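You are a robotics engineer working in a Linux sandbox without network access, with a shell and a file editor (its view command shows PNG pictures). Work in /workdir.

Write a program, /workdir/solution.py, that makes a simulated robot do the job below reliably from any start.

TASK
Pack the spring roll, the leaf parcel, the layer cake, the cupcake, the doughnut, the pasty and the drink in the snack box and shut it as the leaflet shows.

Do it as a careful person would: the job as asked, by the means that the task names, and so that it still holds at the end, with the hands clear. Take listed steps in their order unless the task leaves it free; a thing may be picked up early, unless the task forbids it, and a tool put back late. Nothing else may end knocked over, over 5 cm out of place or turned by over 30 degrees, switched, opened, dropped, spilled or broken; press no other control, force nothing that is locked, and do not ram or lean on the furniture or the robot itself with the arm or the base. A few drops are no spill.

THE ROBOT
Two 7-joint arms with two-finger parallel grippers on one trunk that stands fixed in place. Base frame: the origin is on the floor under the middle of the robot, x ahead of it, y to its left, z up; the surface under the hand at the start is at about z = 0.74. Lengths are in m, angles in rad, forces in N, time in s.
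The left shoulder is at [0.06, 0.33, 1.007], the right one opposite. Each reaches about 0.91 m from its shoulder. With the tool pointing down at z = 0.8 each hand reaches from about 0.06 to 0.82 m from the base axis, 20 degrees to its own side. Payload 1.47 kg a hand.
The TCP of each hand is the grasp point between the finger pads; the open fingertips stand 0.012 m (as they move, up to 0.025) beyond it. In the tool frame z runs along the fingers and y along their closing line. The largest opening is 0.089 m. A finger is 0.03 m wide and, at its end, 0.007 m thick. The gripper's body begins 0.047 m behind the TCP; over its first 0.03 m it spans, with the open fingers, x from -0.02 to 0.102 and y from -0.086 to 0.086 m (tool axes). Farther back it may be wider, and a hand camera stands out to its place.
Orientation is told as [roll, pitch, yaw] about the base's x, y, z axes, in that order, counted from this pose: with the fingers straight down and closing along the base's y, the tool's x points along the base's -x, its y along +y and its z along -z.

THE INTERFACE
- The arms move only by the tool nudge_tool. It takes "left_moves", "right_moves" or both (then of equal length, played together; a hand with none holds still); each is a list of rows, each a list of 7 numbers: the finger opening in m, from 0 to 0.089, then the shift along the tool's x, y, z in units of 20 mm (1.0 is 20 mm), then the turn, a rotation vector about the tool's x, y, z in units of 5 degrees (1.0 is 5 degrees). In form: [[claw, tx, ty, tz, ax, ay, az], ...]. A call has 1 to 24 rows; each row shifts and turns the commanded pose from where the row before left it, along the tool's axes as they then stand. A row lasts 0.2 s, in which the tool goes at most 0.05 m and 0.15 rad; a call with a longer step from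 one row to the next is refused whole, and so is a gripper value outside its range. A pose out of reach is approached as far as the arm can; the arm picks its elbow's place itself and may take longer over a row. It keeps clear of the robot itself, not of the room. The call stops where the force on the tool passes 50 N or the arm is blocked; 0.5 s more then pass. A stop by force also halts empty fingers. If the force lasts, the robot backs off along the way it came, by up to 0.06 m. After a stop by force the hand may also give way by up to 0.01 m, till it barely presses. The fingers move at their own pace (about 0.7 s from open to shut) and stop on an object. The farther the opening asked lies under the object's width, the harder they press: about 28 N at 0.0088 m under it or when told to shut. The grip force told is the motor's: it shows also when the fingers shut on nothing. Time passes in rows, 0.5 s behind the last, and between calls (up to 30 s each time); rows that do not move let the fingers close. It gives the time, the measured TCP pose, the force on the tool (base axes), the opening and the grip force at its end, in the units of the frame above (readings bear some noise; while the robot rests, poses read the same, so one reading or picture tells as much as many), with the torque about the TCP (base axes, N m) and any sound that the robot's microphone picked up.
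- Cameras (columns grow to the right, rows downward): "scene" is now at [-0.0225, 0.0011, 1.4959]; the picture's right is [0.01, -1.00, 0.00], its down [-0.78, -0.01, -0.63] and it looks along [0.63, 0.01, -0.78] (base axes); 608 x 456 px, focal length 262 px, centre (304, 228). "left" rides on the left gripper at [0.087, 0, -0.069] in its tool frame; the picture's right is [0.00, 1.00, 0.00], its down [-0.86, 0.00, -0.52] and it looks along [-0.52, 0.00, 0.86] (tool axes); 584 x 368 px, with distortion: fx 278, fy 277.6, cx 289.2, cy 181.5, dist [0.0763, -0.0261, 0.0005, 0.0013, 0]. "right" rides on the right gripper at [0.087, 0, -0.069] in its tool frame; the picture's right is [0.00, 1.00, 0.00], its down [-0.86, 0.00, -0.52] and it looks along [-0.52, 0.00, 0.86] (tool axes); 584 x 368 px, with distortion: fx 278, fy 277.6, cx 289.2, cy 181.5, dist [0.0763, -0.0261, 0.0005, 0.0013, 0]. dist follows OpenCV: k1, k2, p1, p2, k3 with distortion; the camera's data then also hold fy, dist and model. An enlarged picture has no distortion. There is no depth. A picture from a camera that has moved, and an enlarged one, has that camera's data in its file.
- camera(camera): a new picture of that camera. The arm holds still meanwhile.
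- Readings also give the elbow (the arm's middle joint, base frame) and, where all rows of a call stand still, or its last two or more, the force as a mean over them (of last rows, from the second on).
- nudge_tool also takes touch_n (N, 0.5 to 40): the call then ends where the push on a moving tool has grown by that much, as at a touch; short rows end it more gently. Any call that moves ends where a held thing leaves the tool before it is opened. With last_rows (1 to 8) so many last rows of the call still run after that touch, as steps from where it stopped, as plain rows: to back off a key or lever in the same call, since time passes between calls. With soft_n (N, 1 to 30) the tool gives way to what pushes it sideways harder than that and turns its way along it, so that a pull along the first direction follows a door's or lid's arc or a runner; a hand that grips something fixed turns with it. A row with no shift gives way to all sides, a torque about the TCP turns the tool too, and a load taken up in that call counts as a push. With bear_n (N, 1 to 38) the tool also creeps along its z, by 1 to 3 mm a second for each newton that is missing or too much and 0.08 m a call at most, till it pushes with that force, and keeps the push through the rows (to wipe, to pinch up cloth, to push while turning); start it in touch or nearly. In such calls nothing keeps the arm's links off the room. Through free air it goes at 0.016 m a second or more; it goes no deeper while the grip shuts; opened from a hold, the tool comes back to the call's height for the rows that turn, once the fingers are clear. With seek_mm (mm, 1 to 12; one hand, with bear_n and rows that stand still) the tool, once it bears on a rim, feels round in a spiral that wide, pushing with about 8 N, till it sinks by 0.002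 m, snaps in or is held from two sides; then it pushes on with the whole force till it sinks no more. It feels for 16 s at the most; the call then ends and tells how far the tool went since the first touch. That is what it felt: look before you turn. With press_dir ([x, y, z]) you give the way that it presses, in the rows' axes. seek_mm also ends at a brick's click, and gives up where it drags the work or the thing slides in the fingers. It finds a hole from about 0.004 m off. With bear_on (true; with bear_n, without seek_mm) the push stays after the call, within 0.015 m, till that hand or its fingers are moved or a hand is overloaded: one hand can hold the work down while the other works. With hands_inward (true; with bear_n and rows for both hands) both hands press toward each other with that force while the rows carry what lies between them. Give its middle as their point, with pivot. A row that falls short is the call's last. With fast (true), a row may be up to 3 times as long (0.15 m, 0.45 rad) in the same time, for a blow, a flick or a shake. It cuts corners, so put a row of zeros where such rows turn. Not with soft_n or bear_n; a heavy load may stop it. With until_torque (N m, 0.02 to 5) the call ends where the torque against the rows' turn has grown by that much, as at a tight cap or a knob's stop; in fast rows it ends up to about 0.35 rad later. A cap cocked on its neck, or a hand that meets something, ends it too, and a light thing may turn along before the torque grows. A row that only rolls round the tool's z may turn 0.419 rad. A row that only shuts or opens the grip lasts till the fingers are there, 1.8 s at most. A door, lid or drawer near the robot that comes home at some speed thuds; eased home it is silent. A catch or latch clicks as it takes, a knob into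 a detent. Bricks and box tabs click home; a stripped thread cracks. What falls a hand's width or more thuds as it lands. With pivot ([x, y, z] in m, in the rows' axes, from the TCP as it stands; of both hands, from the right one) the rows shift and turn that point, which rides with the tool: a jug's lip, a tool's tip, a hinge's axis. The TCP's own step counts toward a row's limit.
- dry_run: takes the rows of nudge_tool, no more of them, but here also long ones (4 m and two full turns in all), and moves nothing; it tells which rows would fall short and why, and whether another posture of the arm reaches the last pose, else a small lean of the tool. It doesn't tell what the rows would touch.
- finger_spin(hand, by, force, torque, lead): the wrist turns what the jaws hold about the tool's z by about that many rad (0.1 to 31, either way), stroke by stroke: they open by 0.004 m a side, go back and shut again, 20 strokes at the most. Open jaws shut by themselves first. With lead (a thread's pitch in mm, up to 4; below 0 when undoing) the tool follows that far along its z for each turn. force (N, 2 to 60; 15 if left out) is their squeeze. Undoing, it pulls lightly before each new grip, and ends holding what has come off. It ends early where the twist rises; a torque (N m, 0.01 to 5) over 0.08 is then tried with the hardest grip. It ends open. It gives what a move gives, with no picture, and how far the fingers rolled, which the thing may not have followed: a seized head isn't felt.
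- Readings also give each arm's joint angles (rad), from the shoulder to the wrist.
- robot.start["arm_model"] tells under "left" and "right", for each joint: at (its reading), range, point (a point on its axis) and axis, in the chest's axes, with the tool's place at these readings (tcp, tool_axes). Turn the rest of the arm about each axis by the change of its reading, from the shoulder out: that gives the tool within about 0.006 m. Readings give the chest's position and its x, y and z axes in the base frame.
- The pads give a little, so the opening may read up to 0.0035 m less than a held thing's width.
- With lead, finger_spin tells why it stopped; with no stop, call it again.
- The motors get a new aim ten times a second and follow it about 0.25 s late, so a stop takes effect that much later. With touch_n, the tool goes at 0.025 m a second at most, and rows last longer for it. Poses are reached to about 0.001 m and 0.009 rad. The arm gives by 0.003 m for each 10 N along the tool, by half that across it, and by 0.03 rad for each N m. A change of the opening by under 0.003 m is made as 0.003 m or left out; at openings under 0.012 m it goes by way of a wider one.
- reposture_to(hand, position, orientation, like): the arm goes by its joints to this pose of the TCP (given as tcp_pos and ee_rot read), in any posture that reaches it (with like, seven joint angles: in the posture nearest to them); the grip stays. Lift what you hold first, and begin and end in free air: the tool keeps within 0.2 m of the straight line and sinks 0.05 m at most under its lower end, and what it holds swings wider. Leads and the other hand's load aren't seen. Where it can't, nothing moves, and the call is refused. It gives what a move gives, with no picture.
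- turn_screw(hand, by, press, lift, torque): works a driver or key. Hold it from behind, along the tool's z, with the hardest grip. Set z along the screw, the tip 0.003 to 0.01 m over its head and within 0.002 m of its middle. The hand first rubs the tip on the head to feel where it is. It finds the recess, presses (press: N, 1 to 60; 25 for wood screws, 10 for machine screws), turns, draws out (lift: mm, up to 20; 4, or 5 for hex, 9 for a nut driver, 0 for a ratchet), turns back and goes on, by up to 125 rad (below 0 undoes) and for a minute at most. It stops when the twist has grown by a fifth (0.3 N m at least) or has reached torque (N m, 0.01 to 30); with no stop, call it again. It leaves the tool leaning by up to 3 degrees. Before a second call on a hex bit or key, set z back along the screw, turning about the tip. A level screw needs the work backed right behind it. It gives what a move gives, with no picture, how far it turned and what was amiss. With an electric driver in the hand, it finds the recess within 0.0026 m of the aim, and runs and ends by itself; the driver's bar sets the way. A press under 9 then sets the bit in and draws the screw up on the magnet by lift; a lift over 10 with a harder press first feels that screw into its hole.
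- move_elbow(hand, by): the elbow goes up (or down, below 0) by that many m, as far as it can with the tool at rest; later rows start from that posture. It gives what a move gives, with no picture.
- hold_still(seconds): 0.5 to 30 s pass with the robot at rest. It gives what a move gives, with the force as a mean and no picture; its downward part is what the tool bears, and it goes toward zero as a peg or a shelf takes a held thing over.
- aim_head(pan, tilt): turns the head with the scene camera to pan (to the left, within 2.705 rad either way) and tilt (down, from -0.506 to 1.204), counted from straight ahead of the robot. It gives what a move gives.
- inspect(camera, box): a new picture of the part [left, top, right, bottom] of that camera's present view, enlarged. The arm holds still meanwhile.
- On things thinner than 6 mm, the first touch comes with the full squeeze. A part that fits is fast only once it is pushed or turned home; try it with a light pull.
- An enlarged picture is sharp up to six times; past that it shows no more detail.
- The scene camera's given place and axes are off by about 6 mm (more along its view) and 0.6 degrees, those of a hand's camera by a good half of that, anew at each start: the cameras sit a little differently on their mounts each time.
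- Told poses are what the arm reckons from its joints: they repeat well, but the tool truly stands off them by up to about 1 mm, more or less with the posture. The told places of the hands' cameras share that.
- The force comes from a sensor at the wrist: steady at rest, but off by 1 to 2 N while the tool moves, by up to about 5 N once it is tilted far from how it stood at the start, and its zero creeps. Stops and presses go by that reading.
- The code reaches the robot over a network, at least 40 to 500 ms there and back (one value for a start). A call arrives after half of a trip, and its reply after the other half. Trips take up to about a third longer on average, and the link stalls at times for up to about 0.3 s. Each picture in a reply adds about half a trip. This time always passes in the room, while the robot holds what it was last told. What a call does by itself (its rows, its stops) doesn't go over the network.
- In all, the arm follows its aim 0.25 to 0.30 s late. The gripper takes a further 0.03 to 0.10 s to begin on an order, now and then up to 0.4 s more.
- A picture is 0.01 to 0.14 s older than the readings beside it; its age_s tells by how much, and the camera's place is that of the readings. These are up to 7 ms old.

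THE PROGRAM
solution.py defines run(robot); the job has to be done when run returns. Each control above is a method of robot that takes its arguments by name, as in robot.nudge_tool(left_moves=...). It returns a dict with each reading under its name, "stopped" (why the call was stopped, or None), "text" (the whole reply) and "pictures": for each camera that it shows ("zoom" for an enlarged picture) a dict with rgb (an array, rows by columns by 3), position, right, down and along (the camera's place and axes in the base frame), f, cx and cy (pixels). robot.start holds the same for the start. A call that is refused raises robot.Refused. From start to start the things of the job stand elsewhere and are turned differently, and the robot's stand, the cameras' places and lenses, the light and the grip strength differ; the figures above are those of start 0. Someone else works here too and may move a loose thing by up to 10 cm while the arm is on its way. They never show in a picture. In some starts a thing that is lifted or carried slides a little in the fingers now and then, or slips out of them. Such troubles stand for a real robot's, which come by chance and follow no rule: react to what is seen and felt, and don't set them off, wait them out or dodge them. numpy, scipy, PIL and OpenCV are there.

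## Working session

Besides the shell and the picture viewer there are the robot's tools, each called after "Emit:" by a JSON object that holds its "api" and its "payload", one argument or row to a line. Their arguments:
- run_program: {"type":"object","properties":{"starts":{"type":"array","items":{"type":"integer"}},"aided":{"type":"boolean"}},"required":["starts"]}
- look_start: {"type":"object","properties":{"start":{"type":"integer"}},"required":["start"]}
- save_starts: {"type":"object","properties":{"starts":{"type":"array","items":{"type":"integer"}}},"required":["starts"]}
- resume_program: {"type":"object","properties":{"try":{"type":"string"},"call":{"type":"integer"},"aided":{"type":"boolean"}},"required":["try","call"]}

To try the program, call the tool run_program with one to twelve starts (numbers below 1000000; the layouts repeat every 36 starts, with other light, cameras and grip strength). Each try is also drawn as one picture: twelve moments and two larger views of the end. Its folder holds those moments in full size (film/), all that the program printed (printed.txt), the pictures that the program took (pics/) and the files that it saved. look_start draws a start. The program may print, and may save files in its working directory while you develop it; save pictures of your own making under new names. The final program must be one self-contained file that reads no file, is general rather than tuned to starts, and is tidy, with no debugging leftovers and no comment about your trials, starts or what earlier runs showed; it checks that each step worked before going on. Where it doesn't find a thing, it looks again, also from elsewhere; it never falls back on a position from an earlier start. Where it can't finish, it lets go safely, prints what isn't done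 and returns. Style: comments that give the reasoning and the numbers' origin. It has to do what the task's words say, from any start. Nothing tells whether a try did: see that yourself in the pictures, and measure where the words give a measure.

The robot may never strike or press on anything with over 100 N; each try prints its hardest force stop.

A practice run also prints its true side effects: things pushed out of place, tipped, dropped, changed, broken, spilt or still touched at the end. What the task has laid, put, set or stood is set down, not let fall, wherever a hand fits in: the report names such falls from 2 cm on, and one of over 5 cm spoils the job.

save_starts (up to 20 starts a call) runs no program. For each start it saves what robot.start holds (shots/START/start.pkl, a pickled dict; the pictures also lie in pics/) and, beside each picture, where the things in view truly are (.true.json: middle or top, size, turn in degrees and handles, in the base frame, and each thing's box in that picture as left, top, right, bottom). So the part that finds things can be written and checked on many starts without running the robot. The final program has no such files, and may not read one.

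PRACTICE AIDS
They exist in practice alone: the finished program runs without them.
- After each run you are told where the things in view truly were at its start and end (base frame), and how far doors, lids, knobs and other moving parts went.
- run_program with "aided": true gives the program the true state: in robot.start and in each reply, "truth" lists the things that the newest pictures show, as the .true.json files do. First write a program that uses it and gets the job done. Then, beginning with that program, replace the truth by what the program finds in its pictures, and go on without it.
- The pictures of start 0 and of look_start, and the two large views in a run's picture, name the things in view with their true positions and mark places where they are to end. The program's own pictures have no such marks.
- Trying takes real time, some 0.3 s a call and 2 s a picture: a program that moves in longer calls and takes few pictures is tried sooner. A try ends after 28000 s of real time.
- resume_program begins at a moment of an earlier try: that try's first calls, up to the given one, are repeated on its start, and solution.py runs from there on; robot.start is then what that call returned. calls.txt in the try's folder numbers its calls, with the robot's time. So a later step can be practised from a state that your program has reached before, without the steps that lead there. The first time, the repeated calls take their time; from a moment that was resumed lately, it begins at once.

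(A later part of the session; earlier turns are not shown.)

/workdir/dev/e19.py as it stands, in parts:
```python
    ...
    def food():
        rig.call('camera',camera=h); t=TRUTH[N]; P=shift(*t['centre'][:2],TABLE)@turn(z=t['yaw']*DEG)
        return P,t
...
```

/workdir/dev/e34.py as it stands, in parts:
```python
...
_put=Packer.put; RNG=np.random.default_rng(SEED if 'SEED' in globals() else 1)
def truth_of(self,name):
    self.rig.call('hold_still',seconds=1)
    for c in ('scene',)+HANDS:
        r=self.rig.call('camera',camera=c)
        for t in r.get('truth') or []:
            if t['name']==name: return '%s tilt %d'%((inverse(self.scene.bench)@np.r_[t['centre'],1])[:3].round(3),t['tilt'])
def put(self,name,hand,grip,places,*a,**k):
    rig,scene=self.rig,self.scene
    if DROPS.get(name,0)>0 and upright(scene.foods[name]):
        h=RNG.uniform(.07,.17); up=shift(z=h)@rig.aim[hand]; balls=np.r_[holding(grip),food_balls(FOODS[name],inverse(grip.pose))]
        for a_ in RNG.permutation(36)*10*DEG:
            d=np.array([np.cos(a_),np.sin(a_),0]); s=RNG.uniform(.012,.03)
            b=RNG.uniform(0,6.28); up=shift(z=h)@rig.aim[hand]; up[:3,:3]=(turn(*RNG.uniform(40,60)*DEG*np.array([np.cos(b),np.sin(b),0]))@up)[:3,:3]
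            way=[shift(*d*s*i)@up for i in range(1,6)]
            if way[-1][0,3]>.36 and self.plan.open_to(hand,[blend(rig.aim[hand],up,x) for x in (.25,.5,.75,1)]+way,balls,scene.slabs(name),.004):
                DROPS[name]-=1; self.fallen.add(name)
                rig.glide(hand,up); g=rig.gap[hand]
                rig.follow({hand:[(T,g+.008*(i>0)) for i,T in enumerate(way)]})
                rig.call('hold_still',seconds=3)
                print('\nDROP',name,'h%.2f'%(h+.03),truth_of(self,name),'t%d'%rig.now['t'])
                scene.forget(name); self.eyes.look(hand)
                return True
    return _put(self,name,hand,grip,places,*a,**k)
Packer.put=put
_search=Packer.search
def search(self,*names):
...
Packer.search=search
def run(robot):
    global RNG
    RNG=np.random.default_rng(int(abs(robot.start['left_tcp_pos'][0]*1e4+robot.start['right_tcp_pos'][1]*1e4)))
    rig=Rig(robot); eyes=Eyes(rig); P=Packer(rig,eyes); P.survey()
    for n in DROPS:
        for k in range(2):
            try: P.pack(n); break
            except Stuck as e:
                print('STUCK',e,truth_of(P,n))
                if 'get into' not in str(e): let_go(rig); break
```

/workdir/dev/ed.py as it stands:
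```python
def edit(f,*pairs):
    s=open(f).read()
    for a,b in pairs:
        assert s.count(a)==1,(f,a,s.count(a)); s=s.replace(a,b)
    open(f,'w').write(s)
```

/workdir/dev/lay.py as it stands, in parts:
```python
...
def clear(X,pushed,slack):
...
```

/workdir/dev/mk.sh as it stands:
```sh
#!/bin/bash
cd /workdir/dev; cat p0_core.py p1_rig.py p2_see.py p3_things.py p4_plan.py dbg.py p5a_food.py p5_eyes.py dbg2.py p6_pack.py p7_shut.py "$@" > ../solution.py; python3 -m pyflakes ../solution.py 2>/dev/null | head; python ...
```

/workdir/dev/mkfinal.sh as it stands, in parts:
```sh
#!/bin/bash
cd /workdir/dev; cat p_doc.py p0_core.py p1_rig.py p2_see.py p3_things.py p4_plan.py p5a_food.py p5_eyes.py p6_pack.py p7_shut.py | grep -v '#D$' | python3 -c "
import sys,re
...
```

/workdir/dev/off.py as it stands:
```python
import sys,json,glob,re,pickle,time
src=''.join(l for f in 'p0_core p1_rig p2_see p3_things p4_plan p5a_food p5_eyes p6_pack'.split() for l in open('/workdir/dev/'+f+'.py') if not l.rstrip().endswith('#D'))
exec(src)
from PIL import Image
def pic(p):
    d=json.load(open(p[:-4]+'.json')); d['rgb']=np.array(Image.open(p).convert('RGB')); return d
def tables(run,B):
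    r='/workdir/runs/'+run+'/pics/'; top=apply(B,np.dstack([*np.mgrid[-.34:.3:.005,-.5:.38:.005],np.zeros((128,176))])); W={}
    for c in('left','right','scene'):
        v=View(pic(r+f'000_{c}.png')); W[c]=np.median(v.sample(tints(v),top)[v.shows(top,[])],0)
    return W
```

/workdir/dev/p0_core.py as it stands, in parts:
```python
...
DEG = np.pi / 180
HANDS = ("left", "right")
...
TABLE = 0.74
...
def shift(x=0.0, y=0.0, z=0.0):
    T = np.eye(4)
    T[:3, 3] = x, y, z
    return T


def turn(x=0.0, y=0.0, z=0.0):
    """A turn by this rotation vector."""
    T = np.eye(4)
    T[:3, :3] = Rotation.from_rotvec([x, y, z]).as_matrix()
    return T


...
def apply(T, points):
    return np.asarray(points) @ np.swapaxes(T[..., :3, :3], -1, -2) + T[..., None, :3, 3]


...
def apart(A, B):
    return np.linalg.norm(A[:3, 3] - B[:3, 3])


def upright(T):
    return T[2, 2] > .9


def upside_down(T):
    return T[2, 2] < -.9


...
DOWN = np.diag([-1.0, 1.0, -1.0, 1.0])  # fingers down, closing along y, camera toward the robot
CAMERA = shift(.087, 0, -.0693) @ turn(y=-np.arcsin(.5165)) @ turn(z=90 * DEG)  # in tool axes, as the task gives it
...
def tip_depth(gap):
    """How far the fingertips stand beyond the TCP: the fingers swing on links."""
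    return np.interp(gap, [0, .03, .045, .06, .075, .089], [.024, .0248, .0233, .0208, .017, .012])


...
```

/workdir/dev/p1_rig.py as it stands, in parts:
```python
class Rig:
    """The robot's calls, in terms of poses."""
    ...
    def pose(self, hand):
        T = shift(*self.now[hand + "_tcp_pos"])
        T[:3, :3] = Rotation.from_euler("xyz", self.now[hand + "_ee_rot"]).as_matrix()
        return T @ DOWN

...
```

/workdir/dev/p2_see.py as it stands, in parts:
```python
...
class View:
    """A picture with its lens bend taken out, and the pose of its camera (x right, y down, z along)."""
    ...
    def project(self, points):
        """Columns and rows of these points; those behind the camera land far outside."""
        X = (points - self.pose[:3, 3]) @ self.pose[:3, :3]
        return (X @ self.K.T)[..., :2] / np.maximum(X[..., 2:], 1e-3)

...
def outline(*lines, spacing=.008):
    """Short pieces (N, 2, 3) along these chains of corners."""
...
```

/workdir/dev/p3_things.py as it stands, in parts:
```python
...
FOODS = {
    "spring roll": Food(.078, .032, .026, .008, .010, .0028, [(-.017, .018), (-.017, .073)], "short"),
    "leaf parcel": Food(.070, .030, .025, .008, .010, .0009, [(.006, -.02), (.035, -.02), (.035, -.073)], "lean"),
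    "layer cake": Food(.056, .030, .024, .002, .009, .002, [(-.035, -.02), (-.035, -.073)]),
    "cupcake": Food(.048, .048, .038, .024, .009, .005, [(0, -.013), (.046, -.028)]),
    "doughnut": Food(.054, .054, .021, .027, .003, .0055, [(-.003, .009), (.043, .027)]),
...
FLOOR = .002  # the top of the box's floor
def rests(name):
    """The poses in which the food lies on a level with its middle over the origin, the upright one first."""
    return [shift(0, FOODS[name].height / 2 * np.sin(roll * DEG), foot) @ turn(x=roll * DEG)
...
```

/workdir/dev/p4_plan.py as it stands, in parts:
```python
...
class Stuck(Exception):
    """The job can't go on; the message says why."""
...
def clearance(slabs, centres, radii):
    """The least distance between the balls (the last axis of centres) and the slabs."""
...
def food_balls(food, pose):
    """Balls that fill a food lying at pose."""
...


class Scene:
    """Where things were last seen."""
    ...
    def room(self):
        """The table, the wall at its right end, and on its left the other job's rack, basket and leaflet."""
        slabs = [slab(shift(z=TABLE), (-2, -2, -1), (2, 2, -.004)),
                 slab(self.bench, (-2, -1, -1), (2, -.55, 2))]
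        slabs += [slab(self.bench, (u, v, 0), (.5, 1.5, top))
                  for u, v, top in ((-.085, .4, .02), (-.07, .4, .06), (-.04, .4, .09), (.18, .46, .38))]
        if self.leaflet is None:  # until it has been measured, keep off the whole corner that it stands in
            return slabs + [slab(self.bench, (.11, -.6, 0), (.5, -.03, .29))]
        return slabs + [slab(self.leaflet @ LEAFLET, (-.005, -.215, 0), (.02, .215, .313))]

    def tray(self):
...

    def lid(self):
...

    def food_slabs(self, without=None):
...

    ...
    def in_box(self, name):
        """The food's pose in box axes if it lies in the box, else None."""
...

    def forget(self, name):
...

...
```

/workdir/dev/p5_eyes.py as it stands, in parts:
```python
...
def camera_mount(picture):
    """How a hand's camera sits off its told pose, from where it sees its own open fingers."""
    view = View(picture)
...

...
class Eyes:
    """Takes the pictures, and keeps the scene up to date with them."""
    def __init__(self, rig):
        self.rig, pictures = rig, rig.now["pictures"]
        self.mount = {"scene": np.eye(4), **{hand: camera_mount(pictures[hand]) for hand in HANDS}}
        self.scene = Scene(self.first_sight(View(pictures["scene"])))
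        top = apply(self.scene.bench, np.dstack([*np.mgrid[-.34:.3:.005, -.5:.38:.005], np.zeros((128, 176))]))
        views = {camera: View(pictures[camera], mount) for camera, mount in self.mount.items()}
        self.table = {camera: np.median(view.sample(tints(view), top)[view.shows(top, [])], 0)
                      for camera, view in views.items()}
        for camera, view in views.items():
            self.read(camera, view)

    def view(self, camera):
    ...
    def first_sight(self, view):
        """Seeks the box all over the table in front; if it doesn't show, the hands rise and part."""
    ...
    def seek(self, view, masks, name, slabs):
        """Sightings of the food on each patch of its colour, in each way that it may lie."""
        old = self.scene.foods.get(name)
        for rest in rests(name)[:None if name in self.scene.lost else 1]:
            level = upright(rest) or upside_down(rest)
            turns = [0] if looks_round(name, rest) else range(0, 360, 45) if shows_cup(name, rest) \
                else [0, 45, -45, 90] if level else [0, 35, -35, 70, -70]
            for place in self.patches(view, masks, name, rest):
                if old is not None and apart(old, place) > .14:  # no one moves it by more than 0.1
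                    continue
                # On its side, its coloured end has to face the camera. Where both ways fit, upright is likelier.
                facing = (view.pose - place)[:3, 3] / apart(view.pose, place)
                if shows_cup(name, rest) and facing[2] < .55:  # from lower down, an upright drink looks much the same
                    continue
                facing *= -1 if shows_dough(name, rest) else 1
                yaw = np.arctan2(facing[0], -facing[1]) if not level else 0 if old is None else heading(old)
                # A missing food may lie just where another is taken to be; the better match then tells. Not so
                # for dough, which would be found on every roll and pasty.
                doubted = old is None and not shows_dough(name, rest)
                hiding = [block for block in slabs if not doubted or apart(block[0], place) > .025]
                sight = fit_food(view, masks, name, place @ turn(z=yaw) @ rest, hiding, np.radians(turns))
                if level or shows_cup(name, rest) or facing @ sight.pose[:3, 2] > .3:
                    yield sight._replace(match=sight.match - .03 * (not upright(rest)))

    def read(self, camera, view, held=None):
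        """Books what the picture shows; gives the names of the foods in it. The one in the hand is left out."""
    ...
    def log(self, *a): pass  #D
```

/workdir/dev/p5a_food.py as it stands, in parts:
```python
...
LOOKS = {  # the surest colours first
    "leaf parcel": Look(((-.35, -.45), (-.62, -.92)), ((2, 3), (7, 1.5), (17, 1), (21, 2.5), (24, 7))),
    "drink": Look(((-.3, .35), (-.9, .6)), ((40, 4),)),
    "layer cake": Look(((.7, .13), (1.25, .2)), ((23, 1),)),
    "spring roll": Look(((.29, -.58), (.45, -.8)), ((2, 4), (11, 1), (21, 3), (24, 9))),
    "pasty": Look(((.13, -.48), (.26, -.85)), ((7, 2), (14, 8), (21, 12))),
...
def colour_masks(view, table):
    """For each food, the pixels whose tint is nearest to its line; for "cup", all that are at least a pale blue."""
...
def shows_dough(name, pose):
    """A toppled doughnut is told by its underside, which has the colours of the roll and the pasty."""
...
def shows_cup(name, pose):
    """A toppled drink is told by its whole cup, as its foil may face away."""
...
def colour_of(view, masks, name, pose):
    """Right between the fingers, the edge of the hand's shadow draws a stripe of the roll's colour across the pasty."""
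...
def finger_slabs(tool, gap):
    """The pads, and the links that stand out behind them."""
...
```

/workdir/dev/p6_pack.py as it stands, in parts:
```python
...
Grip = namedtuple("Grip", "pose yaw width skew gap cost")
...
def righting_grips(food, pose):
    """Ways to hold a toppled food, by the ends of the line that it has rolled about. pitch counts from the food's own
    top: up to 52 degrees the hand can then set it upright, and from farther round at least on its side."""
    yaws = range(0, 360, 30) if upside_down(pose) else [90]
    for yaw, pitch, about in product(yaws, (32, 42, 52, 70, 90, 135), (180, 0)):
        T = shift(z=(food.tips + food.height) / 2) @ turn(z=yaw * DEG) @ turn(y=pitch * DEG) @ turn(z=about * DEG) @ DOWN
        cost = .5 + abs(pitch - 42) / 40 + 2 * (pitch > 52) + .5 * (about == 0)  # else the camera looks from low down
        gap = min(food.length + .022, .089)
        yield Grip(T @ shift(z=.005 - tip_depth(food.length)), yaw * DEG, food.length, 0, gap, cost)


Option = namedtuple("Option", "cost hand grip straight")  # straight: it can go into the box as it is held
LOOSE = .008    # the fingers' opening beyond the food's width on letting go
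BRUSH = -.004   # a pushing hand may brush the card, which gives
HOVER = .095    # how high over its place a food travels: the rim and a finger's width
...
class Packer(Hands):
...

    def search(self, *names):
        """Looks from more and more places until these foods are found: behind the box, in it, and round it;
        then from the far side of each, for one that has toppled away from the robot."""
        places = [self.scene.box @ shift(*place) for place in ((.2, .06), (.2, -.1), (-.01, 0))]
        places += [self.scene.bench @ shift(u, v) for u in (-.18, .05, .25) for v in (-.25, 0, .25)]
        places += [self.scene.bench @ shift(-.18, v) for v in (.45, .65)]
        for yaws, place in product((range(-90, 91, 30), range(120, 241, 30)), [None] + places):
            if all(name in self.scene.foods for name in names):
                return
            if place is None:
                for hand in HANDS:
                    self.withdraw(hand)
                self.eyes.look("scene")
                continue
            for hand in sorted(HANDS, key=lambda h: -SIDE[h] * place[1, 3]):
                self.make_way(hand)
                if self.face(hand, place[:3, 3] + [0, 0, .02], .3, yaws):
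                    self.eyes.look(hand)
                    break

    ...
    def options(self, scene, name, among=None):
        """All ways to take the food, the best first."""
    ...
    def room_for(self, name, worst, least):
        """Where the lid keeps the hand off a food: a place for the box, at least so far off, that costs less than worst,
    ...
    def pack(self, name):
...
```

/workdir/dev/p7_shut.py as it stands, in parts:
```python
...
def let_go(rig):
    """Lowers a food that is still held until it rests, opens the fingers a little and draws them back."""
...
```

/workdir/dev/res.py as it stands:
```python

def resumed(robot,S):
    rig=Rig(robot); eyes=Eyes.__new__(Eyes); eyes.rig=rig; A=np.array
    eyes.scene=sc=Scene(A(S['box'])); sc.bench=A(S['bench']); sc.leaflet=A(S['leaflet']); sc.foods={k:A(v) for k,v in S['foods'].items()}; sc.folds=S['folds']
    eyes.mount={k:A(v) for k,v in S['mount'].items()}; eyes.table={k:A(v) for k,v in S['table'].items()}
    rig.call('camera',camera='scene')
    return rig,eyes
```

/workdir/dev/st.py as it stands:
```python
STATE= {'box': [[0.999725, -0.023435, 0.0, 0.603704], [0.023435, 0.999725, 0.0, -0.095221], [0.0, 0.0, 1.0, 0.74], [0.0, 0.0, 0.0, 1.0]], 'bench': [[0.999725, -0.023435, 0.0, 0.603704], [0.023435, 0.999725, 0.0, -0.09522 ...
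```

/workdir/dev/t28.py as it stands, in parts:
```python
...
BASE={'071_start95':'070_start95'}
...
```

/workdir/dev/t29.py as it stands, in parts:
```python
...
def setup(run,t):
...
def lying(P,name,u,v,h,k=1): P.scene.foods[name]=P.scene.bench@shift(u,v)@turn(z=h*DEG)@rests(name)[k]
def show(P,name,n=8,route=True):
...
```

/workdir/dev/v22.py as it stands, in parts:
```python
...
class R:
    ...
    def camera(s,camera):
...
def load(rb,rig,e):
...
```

```bash
cd /workdir/dev; sed -i "s/^exec(open('dbg.py').*/exec([l for l in open('dbg.py') if l.startswith('AM=')][0])/" t29.py; time python3 t29.py
```

```text
132.7 [[-0.99649735  0.01595629 -0.08208798  0.82943829]
 [-0.0836244  -0.19014066  0.97818888  0.3002891 ]
 [ 0.          0.98162718  0.190809    0.76      ]
 [ 0.          0.          0.          1.        ]] [-0.063  0.412  0.     2.121 -0.003  0.611 -1.63 ] [ 0.028 -0.73   0.007  2.505  0.003  1.37   2.386] [ 0.3301 -0.32    1.0201]
0 options 0.1s
real	0m0.657s
user	0m0.790s
sys	0m0.052s
```

```bash
cd /workdir/dev; cat > t30.py <<'E'
from t29 import *
P=setup('073_start5',140); rng=np.random.default_rng(0); sc=P.scene; sc.foods={}
for name,k in (('drink',1),('drink',2),('cupcake',1),('doughnut',1),('doughnut',2)):
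    res=[]
    for i in range(24):
        while True:
            u,v=rng.uniform([-.25,-.25],[.28,.38]); sc.foods={}
            lying(P,name,u,v,rng.uniform(0,360),k); b=food_balls(FOODS[name],sc.foods[name])
            if sc.in_box(name) is None and clearance(sc.tray()+sc.room()[1:],b[:,:3],b[:,3])>0: break
        O=P.options(sc,name); c=O[0].cost if O else np.inf
        if not O and P.room_for(name,c,.02): res.append('b')
        else: res.append('%.0f'%c if O else 'X(%.2f,%.2f)'%(u,v))
    print(name,k,*res,flush=True)
E
time python3 t30.py; python3 - <<'E'
from ed import edit
edit('p4_plan.py',('(-.07, .4, .06)','(-.078, .4, .06)'))
edit('p6_pack.py',('''    yaws = range(0, 360, 30) if upside_down(pose) else [90]
    for yaw, pitch, about in product(yaws, (32, 42, 52, 70, 90, 135), (180, 0)):
        T = shift(z=(food.tips + food.height) / 2) @ turn(z=yaw * DEG) @ turn(y=pitch * DEG) @ turn(z=about * DEG) @ DOWN
''','''    yaws, height = (range(0, 360, 30), food.height / 2) if upside_down(pose) else ([90], (food.tips + food.height) / 2)
    for yaw, pitch, about in product(yaws, (32, 42, 52, 70, 90, 135), (180, 0)):
        T = shift(z=height) @ turn(z=yaw * DEG) @ turn(y=pitch * DEG) @ turn(z=about * DEG) @ DOWN
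'''),('''yaw * DEG, food.length, 0, gap, cost)
''','''yaw * DEG, food.length, 0, gap, cost)
    # Where there's no room for that, it is first fetched into the open by its top and its foot.
    for lean, about in () if upside_down(pose) else product((0, -20, 20, -40, 40), (180, 0)):
        T = shift(z=food.height / 2) @ turn(x=-90 * DEG) @ turn(y=lean * DEG) @ turn(z=about * DEG) @ DOWN
        yield Grip(T @ shift(z=.002 - tip_depth(food.height)), 90 * DEG, food.height, 0, food.height + .016, 5)
'''))
E
time python3 t30.py; python3 - <<'E'
from t29 import *
P=setup('073_start5',140); show(P,'drink',4)
P=setup('071_start95',640); lying(P,'drink',-.118,.48,130); print(apply(P.scene.foods['drink'],[(0,0,.02),(0,0,.04)]))
for P.least in(.001,-.002,-.005,-.008): show(P,'drink',3)
E
```

```text
drink 1 2 2 X(0.25,0.26) 2 3 2 b b 2 b 3 2 4 b 3 2 6 7 b 2 X(0.24,-0.18) X(0.24,0.36) 3 3
drink 2 X(0.19,0.05) X(0.17,0.33) X(-0.23,0.21) X(-0.23,0.20) X(0.15,0.07) X(-0.21,0.28) X(0.22,-0.11) X(0.18,0.10) X(-0.03,0.27) X(0.26,-0.02) X(0.06,0.28) X(-0.03,0.32) X(0.19,0.01) X(-0.24,-0.02) X(0.25,-0.17) X(-0.22,-0.01) X(0.01,0.37) X(0.22,0.07) X(0.28,-0.05) X(0.22,0.26) X(0.26,0.33) X(0.21,-0.09) X(0.11,0.20) X(-0.04,0.32)
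cupcake 1 2 3 b 3 3 4 X(0.13,-0.19) b 5 3 b 3 7 3 2 3 b X(0.28,0.24) 3 5 3 2 5 5
doughnut 1 b b b b 7 2 b 7 b 5 6 b 2 2 5 b b X(0.25,-0.12) 3 b 2 b 2 3
doughnut 2 9 b b 9 9 9 9 9 9 9 9 9 X(0.28,-0.08) 9 b 9 9 9 9 b 9 9 9 9
drink 1 2 2 7 2 3 2 b b 2 b 3 2 4 b 3 2 6 7 b 2 X(0.24,-0.18) X(0.24,0.36) 3 3
drink 2 7 7 7 7 b 7 b b 7 b 7 7 b 7 X(0.25,-0.17) 7 7 7 b 7 7 b 7 7
cupcake 1 2 3 b 3 3 4 8 b 5 3 b 3 7 3 2 3 b b 3 5 3 2 5 5
doughnut 1 b b b b 7 2 7 7 b 5 6 b 2 2 5 b b X(0.25,-0.12) 3 7 2 b 2 3
doughnut 2 8 b b 8 8 8 8 8 8 8 8 8 X(0.28,-0.08) 8 b 8 8 8 8 b 8 8 8 8
4 options 0.2s
left 7.0 5.0 z [ 0.33  0.21 -0.92] x [0.94 0.01 0.34] [ 0.1  0.8  0.   1.3 -0.3  0.8  0.4] [1, 1]
left 7.0 5.0 z [ 0.33  0.21 -0.92] x [-0.94 -0.01 -0.34] [ 0.1  0.8  0.   1.3 -0.3  0.8 -2.8] [1, 1]
left 7.1 5.0 z [ 0.63  0.2  -0.75] x [-0.77  0.06 -0.63] [ 0.   0.7  0.   1.7 -1.2  0.2 -2. ] [1, 1]
left 7.1 5.0 z [ 0.63  0.2  -0.75] x [ 0.77 -0.06  0.63] [ 0.   0.7  0.   1.7 -1.2  0.2  1.1] [1, 1]
[[0.47448765 0.38188167 0.76381618]
 [0.48922718 0.3948502  0.76763236]]
6 options 0.1s
left 7.4 5.0 z [ 0.53 -0.39 -0.75] x [ 0.41 -0.66  0.63] [-0.5 -0.2  0.   2.7  1.3  0.7 -2.5] [1, 1]
left 7.4 5.0 z [ 0.53 -0.39 -0.75] x [-0.41  0.66 -0.63] [-0.5 -0.2  0.   2.7  1.3  0.7  0.6] [1, 1]
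left 7.8 5.0 z [ 0.36 -0.14 -0.92] x [ 0.57 -0.75  0.34] [-0.2 -0.3  0.   2.8  0.6  0.4 -1.6] [1, 1]
6 options 0.1s
left 7.2 5.0 z [ 0.53 -0.39 -0.75] x [ 0.41 -0.66  0.63] [-0.5 -0.2  0.   2.7  1.3  0.7 -2.5] [1, 1]
left 7.2 5.0 z [ 0.53 -0.39 -0.75] x [-0.41  0.66 -0.63] [-0.5 -0.2  0.   2.7  1.3  0.7  0.6] [1, 1]
left 7.5 5.0 z [ 0.36 -0.14 -0.92] x [ 0.57 -0.75  0.34] [-0.2 -0.3  0.   2.8  0.6  0.4 -1.6] [1, 1]
10 options 0.2s
left 7.1 5.0 z [ 0.53 -0.39 -0.75] x [ 0.41 -0.66  0.63] [-0.5 -0.2  0.   2.7  1.3  0.7 -2.5] [1, 1]
left 7.1 5.0 z [ 0.53 -0.39 -0.75] x [-0.41  0.66 -0.63] [-0.5 -0.2  0.   2.7  1.3  0.7  0.6] [1, 1]
left 7.3 5.0 z [ 0.36 -0.14 -0.92] x [ 0.57 -0.75  0.34] [-0.2 -0.3  0.   2.8  0.6  0.4 -1.6] [1, 1]
17 options 0.2s
left 6.1 0.8 z [-0.34 -0.3  -0.89] x [-0.67 -0.59  0.45] [-0.3  0.5  0.   1.8  0.2  1.4 -2.8] [1, 1]
left 7.0 5.0 z [ 0.53 -0.39 -0.75] x [ 0.41 -0.66  0.63] [-0.5 -0.2  0.   2.7  1.3  0.7 -2.5] [1, 1]
left 7.0 5.0 z [ 0.53 -0.39 -0.75] x [-0.41  0.66 -0.63] [-0.5 -0.2  0.   2.7  1.3  0.7  0.6] [1, 1]
real	1m35.465s
user	1m33.536s
sys	0m1.563s

real	2m21.142s
user	2m19.419s
sys	0m1.657s
```

```bash
cd /workdir/dev; cat > t31.py <<'E'
from off import *
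run,name,t0,t1=sys.argv[1],sys.argv[2],float(sys.argv[3]),float(sys.argv[4])
L=pickle.load(open(f'/workdir/runs/{run}/log.pkl','rb')); base=sys.argv[5] if len(sys.argv)>5 else run
J={f:json.load(open(f[:-4]+'.json')) for f in sorted(glob.glob(f'/workdir/runs/{run}/pics/*.png')) if '/000_' not in f}
B=L[-1]['scene']['bench']; W=tables(base,B); M={h:camera_mount(pic(f'/workdir/runs/{base}/pics/000_{h}.png')) for h in HANDS}; M['scene']=np.eye(4)
fs=list(J); k=0; ims=[]
for e in L:
    c=e['camera']
    def ok(f): return f.endswith(c+'.png') and (c=='scene' or np.abs(np.array(J[f]['position'])-(e['aim'][c]@CAMERA)[:3,3]).max()<.015)
    j=next((j for j in range(k,len(fs)) if ok(fs[j])),None)
    if j is None: continue
    k=j+1; f=fs[j]
    if not(t0<=e['now']['t']<=t1) or name not in e['seen']: continue
    t=e['truth'][name]; v=View(pic(f),M[c]); masks=colour_masks(v,W[c])
    E=Eyes.__new__(Eyes); E.scene=sc=Scene(e['scene']['box']); sc.bench=B; sc.leaflet=e['scene']['leaflet']; sc.foods={k_:x for k_,x in e['scene']['foods'].items() if k_!=name}; sc.lost={name}
    hid=sc.room()[2:]+sc.tray()+sc.lid()+sc.food_slabs()+(finger_slabs(e['aim'][c],e['gap'][c]) if c!='scene' else [])
    S=sorted(E.seek(v,masks,name,hid),key=lambda s:-s.match)
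    print(len(ims),f[-13:-4],int(e['now']['t']),e['tag'],'|',*['z%.1f m%.2f s%.2f e%.0f;'%(s.pose[2,2],s.match,s.share,1e3*np.linalg.norm(apply(s.pose,[(0,0,FOODS[name].height/2)])[0,:2]-t['centre'][:2])) for s in S[:3]])
    p=v.project(np.array([t['centre']]))[0]; r=.05*v.K[0,0]/np.linalg.norm(v.pose[:3,3]-t['centre'])
    A=np.array([[r/75,0,p[0]-r],[0,r/75,p[1]-r]]); g=lambda im:cv2.warpAffine(im,A,(150,150),flags=cv2.WARP_INVERSE_MAP|1)
    m=colour_of(v,masks,name,rests(name)[-1]); ims.append(np.hstack([g(v.rgb),g(np.uint8(np.dstack([m,masks[name],sum(map(masks.get,LOOKS))>0])*255))]))
while len(ims)%4: ims.append(ims[0]*0)
Image.fromarray(np.vstack([np.hstack(ims[i:i+4]) for i in range(0,len(ims),4)])).save('../pics/a.png')
E
python3 t31.py 073_start5 cupcake 150 340; python3 -c "
import pickle;print(pickle.load(open('/workdir/runs/073_start23/log.pkl','rb'))[5]['scene']['bench'].round(4))"
```

```text
0 /104_left 154 put pack cupcake  | z1.0 m0.74 s0.29 e18;
1 106_scene 158 search search cupcake  |
2 /108_left 165 search search cupcake  |
3 112_right 172 search search cupcake  |
4 /116_left 180 search search cupcake  |
5 119_right 186 search search cupcake  |
6 /123_left 190 search search cupcake  |
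7 /125_left 193 search search cupcake  |
8 128_right 197 search search cupcake  |
9 /132_left 203 search search cupcake  |
10 /134_left 207 search search cupcake  | z1.0 m0.07 s1.00 e10;
11 138_right 213 search search cupcake  |
12 /143_left 226 search search cupcake  |
13 /145_left 228 search search cupcake  |
14 /148_left 235 search search cupcake  | z1.0 m0.00 s0.00 e15; z0.3 m-0.03 s0.00 e12;
15 /151_left 239 search search cupcake  | z1.0 m0.00 s0.00 e9; z0.3 m-0.03 s0.00 e7;
16 152_scene 239 search search cupcake  |
17 /156_left 249 search search cupcake  |
18 161_right 259 search search cupcake  |
19 /164_left 266 search search cupcake  |
20 168_right 272 search search cupcake  |
21 /171_left 277 search search cupcake  |
22 /173_left 281 search search cupcake  |
23 177_right 286 search search cupcake  |
24 /180_left 292 search search cupcake  | z1.0 m0.70 s0.54 e19;
25 /183_left 298 search search cupcake  |
26 /187_left 303 search search cupcake  | z1.0 m0.00 s0.00 e9; z0.3 m-0.03 s0.00 e6;
27 /189_left 307 search search cupcake  | z1.0 m0.00 s0.00 e17; z0.3 m-0.03 s0.00 e9;
[[ 1.00e+00 -1.00e-04  0.00e+00  6.05e-01]
 [ 1.00e-04  1.00e+00  0.00e+00 -9.04e-02]
 [ 0.00e+00  0.00e+00  1.00e+00  7.40e-01]
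 [ 0.00e+00  0.00e+00  0.00e+00  1.00e+00]]
```

View /workdir/pics/a.png

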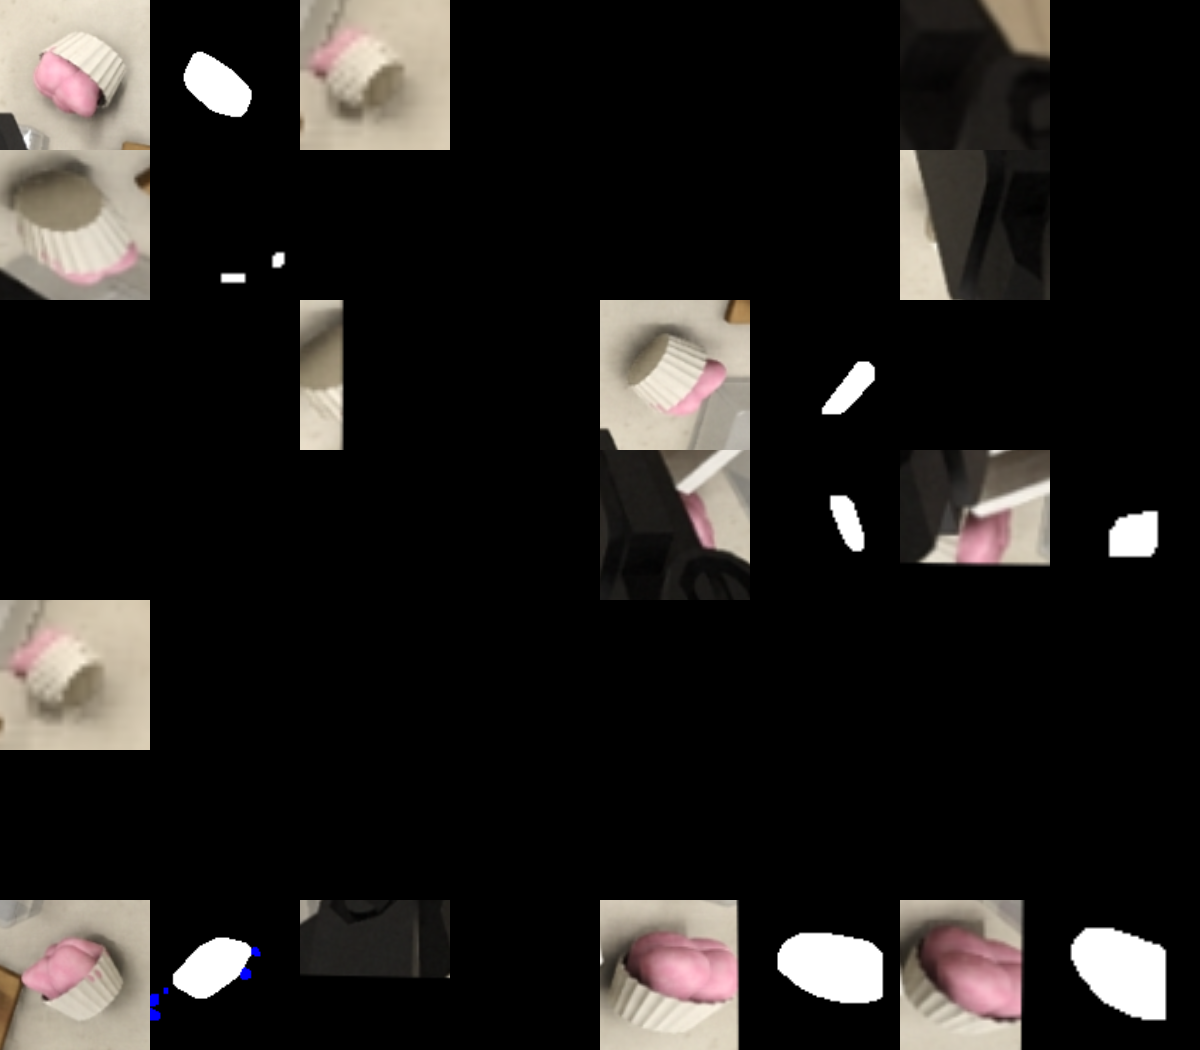

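```bash
cd /workdir/dev; python3 - <<'E'
from ed import edit
edit('p5_eyes.py',('''        self.scene = Scene(self.first_sight(View(pictures["scene"])))
''','''        self.scene = Scene(self.first_sight(View(pictures["scene"])))
        self.glimpses = []  # (name, place): where a missing food's colour has shown
'''),('''                # On its side, its coloured end''','''                if old is None and all(apart(other, place) > .04 for other in self.scene.foods.values()):
                    self.glimpses.append((name, place))
                # On its side, its coloured end'''))
edit('p6_pack.py',('''        """Looks from more and more places until these foods are found: behind the box, in it, and round it;
        then from the far side of each, for one that has toppled away from the robot."""
        places = [self.scene.box @ shift(*place) for place in ((.2, .06), (.2, -.1), (-.01, 0))]
        places += [self.scene.bench @ shift(u, v) for u in (-.18, .05, .25) for v in (-.25, 0, .25)]
        places += [self.scene.bench @ shift(-.18, v) for v in (.45, .65)]
        for yaws, place in product((range(-90, 91, 30), range(120, 241, 30)), [None] + places):
''','''        """Looks from more and more places until these foods are found."""
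        for yaws, place in self.lookouts(names):
'''),('''    def search(self, *names):
''','''    def lookouts(self, names):
        """The hand's yaws and the places to look at; None is for the head's camera. First behind the box, in it and
        round it. A toppled food may face away, so next come all sides of where its colour showed most often, and
        then the far side of each place."""
        self.eyes.glimpses.clear()
        places = [None] + [self.scene.box @ shift(*place) for place in ((.2, .06), (.2, -.1), (-.01, 0))]
        places += [self.scene.bench @ shift(u, v) for u in (-.18, .05, .25) for v in (-.25, 0, .25)]
        places += [self.scene.bench @ shift(-.18, v) for v in (.45, .65)]
        for yaws in (range(-90, 91, 30), range(120, 241, 30)):
            yield from product([yaws], places)
            hints = [place for name, place in self.eyes.glimpses if name in set(names) - set(self.scene.foods)]
            if hints:
                likeliest = max(hints, key=lambda place: sum(apart(place, other) < .04 for other in hints))
                yield from (([yaw], likeliest) for yaw in range(0, 360, 45))

    def search(self, *names):
'''))
edit('res.py',("eyes.rig=rig; A=","eyes.rig=rig; eyes.glimpses=[]; A="))
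E
sed -i 's/E=Eyes.__new__(Eyes); /E=Eyes.__new__(Eyes); E.glimpses=[]; /' t28.py t29.py t31.py
cat > state3.py <<'E'
# state3.py RUN TIME [BASE]
from off import *
r,t=sys.argv[1],float(sys.argv[2]); base=sys.argv[3] if len(sys.argv)>3 else r
S=[e for e in pickle.load(open(f'/workdir/runs/{r}/log.pkl','rb')) if e['now']['t']<=t+.01][-1]['scene']
M={h:camera_mount(pic(f'/workdir/runs/{base}/pics/000_{h}.png')) for h in HANDS}; M['scene']=np.eye(4)
f=lambda x:{k:f(v) for k,v in x.items()} if isinstance(x,dict) else np.round(np.array(x,float),6).tolist()
print('\nSTATE=',f(dict(S,mount=M,table=tables(base,S['bench']))))
E
python3 - <<'E'
s=open('e34.py').read()
a=s.index('def truth_of'); b=s.index('def put('); c=s.index('_search='); d=s.index('def run(')
open('e35.py','w').write('\n'+s[a:b]+s[c:d]+'''
def run(robot):
    rig,eyes=resumed(robot,STATE); sc=eyes.scene; P=Packer(rig,eyes)
    sc.forget(NAME); P.fallen.add(NAME)
    if 'PREP' in globals(): PREP(P)
    _call2=Rig.call; t0=rig.now['t']
    def call(self,*a,**k):
        if self.now['t']>t0+LIMIT: raise Stuck('time')
        return _call2(self,*a,**k)
    Rig.call=call
    try: P.pack(NAME)
    except Stuck as e: print('STUCK',e)
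    Rig.call=_call2
    print('END',truth_of(P,NAME))
''')
E
python3 state2.py 070_start95 > st.py; cat >> st.py <<'E'
NAME='drink'; LIMIT=330
def PREP(P):
    sc=P.scene; sc.bench=shift(.605,-.0904,TABLE); sc.box=shift(.405,-.052,TABLE)
    for n,f in FOODS.items():
        if n!='drink': sc.foods[n]=sc.box@shift(*f.spots[-1],FLOOR)
E
./mk.sh res.py st.py e35.py; grep -n "hold_still" ../runs/073_start23/calls.txt | awk '$2>100 && $2<106'; grep -n "" ../runs/073_start5/calls.txt | awk '$2>148 && $2<156'
```

```text
57:57 101.5 s hold_still
58:58 103.1 s hold_still
81:81 148.9 s nudge_tool
82:82 152.6 s hold_still
83:83 154.2 s hold_still
84:84 154.4 s camera
85:85 154.7 s camera
[ 0.60370434 -0.0952215 ] 0.023437500000000017 0.31861141172710905
```

Emit:
{"api": "resume_program", "payload": {
  "try": "070_start95",
  "call": 332,
  "aided": true
}}

```text
start 95: the program ran to its end; ended at 869 s after 197 calls; force stops 0; side effects: none; picture: runs/074_start95/film.png
truly, at the start (base frame, m): spring roll middle [0.545, -0.262, 0.753], turned -168.0 degrees; snack box inside top [0.609, -0.09, 0.742], turned -90.0 degrees; layer cake middle [0.445, -0.043, 0.752], turned -36.0 degrees; cupcake middle [0.618, 0.261, 0.759], turned 25.0 degrees; doughnut middle [0.636, 0.173, 0.751], turned 2.0 degrees; pasty middle [0.468, 0.166, 0.75], turned 70.0 degrees; drink middle [0.815, 0.105, 0.76], turned 123.0 degrees; snack box middle [0.605, -0.09, 0.741], turned -90.0 degrees; snack box tuck flap middle [0.679, -0.09, 0.988], turned to 0.0 degrees (shut 90.0, open 0.0); snack box right wall top middle [0.605, -0.194, 0.811], turned to 90.0 degrees (shut 90.0, open 0.0); snack box right lid wing middle [0.679, -0.214, 0.886], turned to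 0.0 degrees (shut 90.0, open 0.0); snack box front wall middle [0.532, -0.09, 0.776], turned to 90.0 degrees (shut 90.0, open 0.0); snack box left lid wing middle [0.678, 0.035, 0.886], turned to 0.0 degrees (shut 90.0, open 0.0); snack box left wall top middle [0.605, 0.014, 0.811], turned to 90.0 degrees (shut 90.0, open 0.0); snack box lid middle [0.679, -0.09, 0.883], turned to 0.0 degrees (shut 90.0, open 0.0); snack box right inner wall middle [0.605, -0.191, 0.776], turned to 90.0 degrees (shut 90.0, open 0.0)
truly, at the end (base frame, m): spring roll middle [0.388, 0.021, 0.755], turned 0.0 degrees; snack box inside top [0.409, -0.052, 0.742], turned -90.0 degrees; leaf parcel middle [0.439, -0.124, 0.754], turned 0.0 degrees; layer cake middle [0.369, -0.125, 0.754], turned -1.0 degrees; cupcake middle [0.449, -0.08, 0.761], turned -69.0 degrees; doughnut middle [0.447, -0.026, 0.753], turned -11.0 degrees; pasty middle [0.379, -0.034, 0.752], turned 0.0 degrees; drink middle [0.522, 0.388, 0.763], turned -25.0 degrees; snack box middle [0.405, -0.052, 0.741], turned -90.0 degrees; short teal divider middle [0.567, 0.405, 0.768], turned -87.0 degrees; long white divider middle [0.607, 0.407, 0.768], turned -87.0 degrees; divider rack middle [0.607, 0.407, 0.75], turned -87.0 degrees; long white divider middle [0.647, 0.41, 0.768], turned -87.0 degrees; snack box right lid wing middle [0.479, -0.176, 0.886], turned to -0.0 degrees (shut 90.0, open 0.0); snack box right wall top middle [0.405, -0.155, 0.811], turned to 89.8 degrees (shut 90.0, open 0.0); clear gift box lid middle [0.735, 0.405, 0.771], turned -90.0 degrees
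truly, parts that move: snack box tuck flap turns from 90 (shut) to 0 (open) degrees: 0 at the start, 0 to 0 on the way, -0 at the end; snack box right wall top turns from 90 (shut) to 0 (open) degrees: 90 at the start, 89.8 to 90 on the way, 89.8 at the end; snack box right lid wing turns from 90 (shut) to 0 (open) degrees: 0 at the start, 0 to 0 on the way, -0 at the end; snack box front wall turns from 90 (shut) to 0 (open) degrees: 90 at the start, 90 to 90 on the way, 90 at the end; snack box left lid wing turns from 90 (shut) to 0 (open) degrees: 0 at the start, 0 to 0 on the way, -0 at the end; snack box left wall top turns from 90 (shut) to 0 (open) degrees: 90 at the start, 90 to 90 on the way, 90 at the end; snack box lid turns from 90 (shut) to 0 (open) degrees: 0 at the start, -0.2 to 0 on the way, -0.2 at the end; snack box right inner wall turns from 90 (shut) to 0 (open) degrees: 90 at the start, 90 to 90.4 on the way, 90.4 at the end
  found drin [-0.125  0.458  0.024] z0.2 in 2s
drink l 7.2 5.0 aside
   moved at stage 0 False 0.0
  found drin [-0.122  0.461  0.024] z0.2 in 2s
drink l 7.3 5.0 aside
   gap 36.1 w 35.9 0.3 0.7
   on lifting 0.014
  found drin [-0.111  0.46   0.024] z0.2 in 3s
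drink l 8.5 5.0 aside
   moved at stage 0 False 0.0
  found drin [-0.11   0.459  0.024] z0.2 in 3s
drink l 9.1 5.0 aside
   gap 36.1 w 37.5 16.1 16.8
   on lifting 0.012
  found drin [-0.1    0.457  0.024] z0.2 in 3s
   no route
  found drin [-0.1    0.457  0.024] z0.2 in 0s
   no route
  found drin [-0.1    0.457  0.024] z0.2 in 0s
drink l 9.4 5.0 aside
   moved at stage 0 False 0.0
  found drin [-0.1    0.456  0.024] z0.2 in 3s
drink l 9.4 5.0 aside
   gap 35.2 w 35.6 1.3 0.8
   on lifting 0.01
STUCK time
END [-0.083  0.478  0.023] tilt 79
```

```bash
cd /workdir/dev; python3 - <<'E'
from ed import edit
edit('p5_eyes.py',('''                # On its side, its coloured end has to face the camera. Where both ways fit, upright is likelier.
                facing = (view.pose - place)[:3, 3] / apart(view.pose, place)
                if shows_cup(name, rest) and facing[2] < .55:  # from lower down, an upright drink looks much the same
                    continue
                facing *= -1 if shows_dough(name, rest) else 1
''','''                # How it has toppled shows only from near by; from low down, an upright cup has much the same outline.
                facing = (view.pose - place)[:3, 3] / apart(view.pose, place)
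                if not upright(rest) and apart(view.pose, place) > .45 or shows_cup(name, rest) and facing[2] < .55:
                    continue
                # On its side, its coloured end has to face the camera. Where both ways fit, upright is likelier.
                facing *= -1 if shows_dough(name, rest) else 1
'''))
E
./mk.sh res.py st.py e35.py
```

```text
(no output)
```

Emit:
{"api": "resume_program", "payload": {
  "try": "070_start95",
  "call": 332,
  "aided": true
}}

```text
start 95: the program ran to its end; ended at 776 s after 153 calls; force stops 0; side effects: none; picture: runs/075_start95/film.png
truly, at the start (base frame, m): spring roll middle [0.545, -0.262, 0.753], turned -168.0 degrees; snack box inside top [0.609, -0.09, 0.742], turned -90.0 degrees; layer cake middle [0.445, -0.043, 0.752], turned -36.0 degrees; cupcake middle [0.618, 0.261, 0.759], turned 25.0 degrees; doughnut middle [0.636, 0.173, 0.751], turned 2.0 degrees; pasty middle [0.468, 0.166, 0.75], turned 70.0 degrees; drink middle [0.815, 0.105, 0.76], turned 123.0 degrees; snack box middle [0.605, -0.09, 0.741], turned -90.0 degrees; snack box tuck flap middle [0.679, -0.09, 0.988], turned to 0.0 degrees (shut 90.0, open 0.0); snack box right wall top middle [0.605, -0.194, 0.811], turned to 90.0 degrees (shut 90.0, open 0.0); snack box right lid wing middle [0.679, -0.214, 0.886], turned to 0.0 degrees (shut 90.0, open 0.0); snack box front wall middle [0.532, -0.09, 0.776], turned to 90.0 degrees (shut 90.0, open 0.0); snack box left lid wing middle [0.678, 0.035, 0.886], turned to 0.0 degrees (shut 90.0, open 0.0); snack box left wall top middle [0.605, 0.014, 0.811], turned to 90.0 degrees (shut 90.0, open 0.0); snack box lid middle [0.679, -0.09, 0.883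], turned to 0.0 degrees (shut 90.0, open 0.0); snack box right inner wall middle [0.605, -0.191, 0.776], turned to 90.0 degrees (shut 90.0, open 0.0)
truly, at the end (base frame, m): spring roll middle [0.388, 0.021, 0.755], turned 0.0 degrees; snack box inside top [0.409, -0.052, 0.742], turned -90.0 degrees; leaf parcel middle [0.439, -0.124, 0.754], turned 0.0 degrees; layer cake middle [0.369, -0.125, 0.754], turned -1.0 degrees; cupcake middle [0.449, -0.08, 0.761], turned -69.0 degrees; doughnut middle [0.447, -0.026, 0.753], turned -11.0 degrees; pasty middle [0.379, -0.034, 0.752], turned 0.0 degrees; drink middle [0.391, -0.081, 0.762], turned -32.0 degrees; snack box middle [0.405, -0.052, 0.741], turned -90.0 degrees; snack box lid middle [0.478, -0.051, 0.883], turned to -0.2 degrees (shut 90.0, open 0.0); snack box right wall top middle [0.405, -0.155, 0.811], turned to 89.8 degrees (shut 90.0, open 0.0); snack box front wall middle [0.331, -0.052, 0.776], turned to 90.0 degrees (shut 90.0, open 0.0); snack box right lid wing middle [0.479, -0.176, 0.886], turned to -0.0 degrees (shut 90.0, open 0.0); snack box right inner wall middle [0.405, -0.153, 0.776], turned to 90.4 degrees (shut 90.0, open 0.0); snack box right outer wall middle [0.405, -0.158, 0.776], turned to 89.7 degrees (shut 90.0, open 0.0); snack box right front ear middle [0.365, -0.155, 0.774], turned to 89.6 degrees (shut 90.0, open 0.0)
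truly, parts that move: snack box tuck flap turns from 90 (shut) to 0 (open) degrees: 0 at the start, 0 to 0 on the way, -0 at the end; snack box right wall top turns from 90 (shut) to 0 (open) degrees: 90 at the start, 89.8 to 90 on the way, 89.8 at the end; snack box right lid wing turns from 90 (shut) to 0 (open) degrees: 0 at the start, 0 to 0 on the way, -0 at the end; snack box front wall turns from 90 (shut) to 0 (open) degrees: 90 at the start, 90 to 90 on the way, 90 at the end; snack box left lid wing turns from 90 (shut) to 0 (open) degrees: 0 at the start, 0 to 0 on the way, -0 at the end; snack box left wall top turns from 90 (shut) to 0 (open) degrees: 90 at the start, 90 to 90 on the way, 90 at the end; snack box lid turns from 90 (shut) to 0 (open) degrees: 0 at the start, -0.2 to 0 on the way, -0.2 at the end; snack box right inner wall turns from 90 (shut) to 0 (open) degrees: 90 at the start, 90 to 90.4 on the way, 90.4 at the end
  found drin [-0.115  0.476  0.024] z0.2 in 61s
drink l 7.8 5.0 aside
 room 2   moved at stage 2 True 0.004
  found drin [-0.118  0.479  0.024] z0.2 in 0s
drink l 7.5 5.0 aside
 room 2   moved at stage 2 True 0.006
  found drin [-0.119  0.482  0.024] z0.2 in 0s
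drink l 7.3 5.0 aside
 room 2   moved at stage 2 True 0.005
  found drin [-0.118  0.482  0.024] z0.2 in 0s
drink l 7.8 5.0 aside
 room 2   sag 0.006 over -0.005
  found drin [-0.239  0.298  0.024] z0.2 in 0s
drink l 3.4 1.0 aside
 room 2   moved at stage 0 False 0.0
  found drin [-0.239  0.298  0.024] z0.2 in 0s
drink l 3.4 1.0 aside
 room 2drink l 0.5 0.0 ok room 2 s 13,-3/0 t773
END [-0.214  0.009  0.022] tilt 0
```

```bash
cd /workdir/dev; python3 - <<'E'
s=open('e35.py').read(); d=s.index('def run(')
open('e35.py','w').write(s[:d]+'''def run(robot):
    rig,eyes=resumed(robot,STATE); sc=eyes.scene; P=Packer(rig,eyes)
    if 'PREP' in globals(): PREP(P)
    _call2=Rig.call
    for NAME in NAMES:
        sc.forget(NAME); P.fallen.add(NAME); t0=rig.now['t']
        def call(self,*a,**k):
            if self.now['t']>t0+LIMIT: raise Stuck('time')
            return _call2(self,*a,**k)
        Rig.call=call
        try: P.pack(NAME)
        except Stuck as e: print('STUCK',e); Rig.call=_call2; let_go(rig)
        Rig.call=_call2
        print('END',truth_of(P,NAME))
''')
E
python3 state3.py 073_start5 160 > st.py; echo "NAMES=['cupcake','drink']; LIMIT=300" >> st.py; ./mk.sh res.py st.py e35.py
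```

```text
(no output)
```

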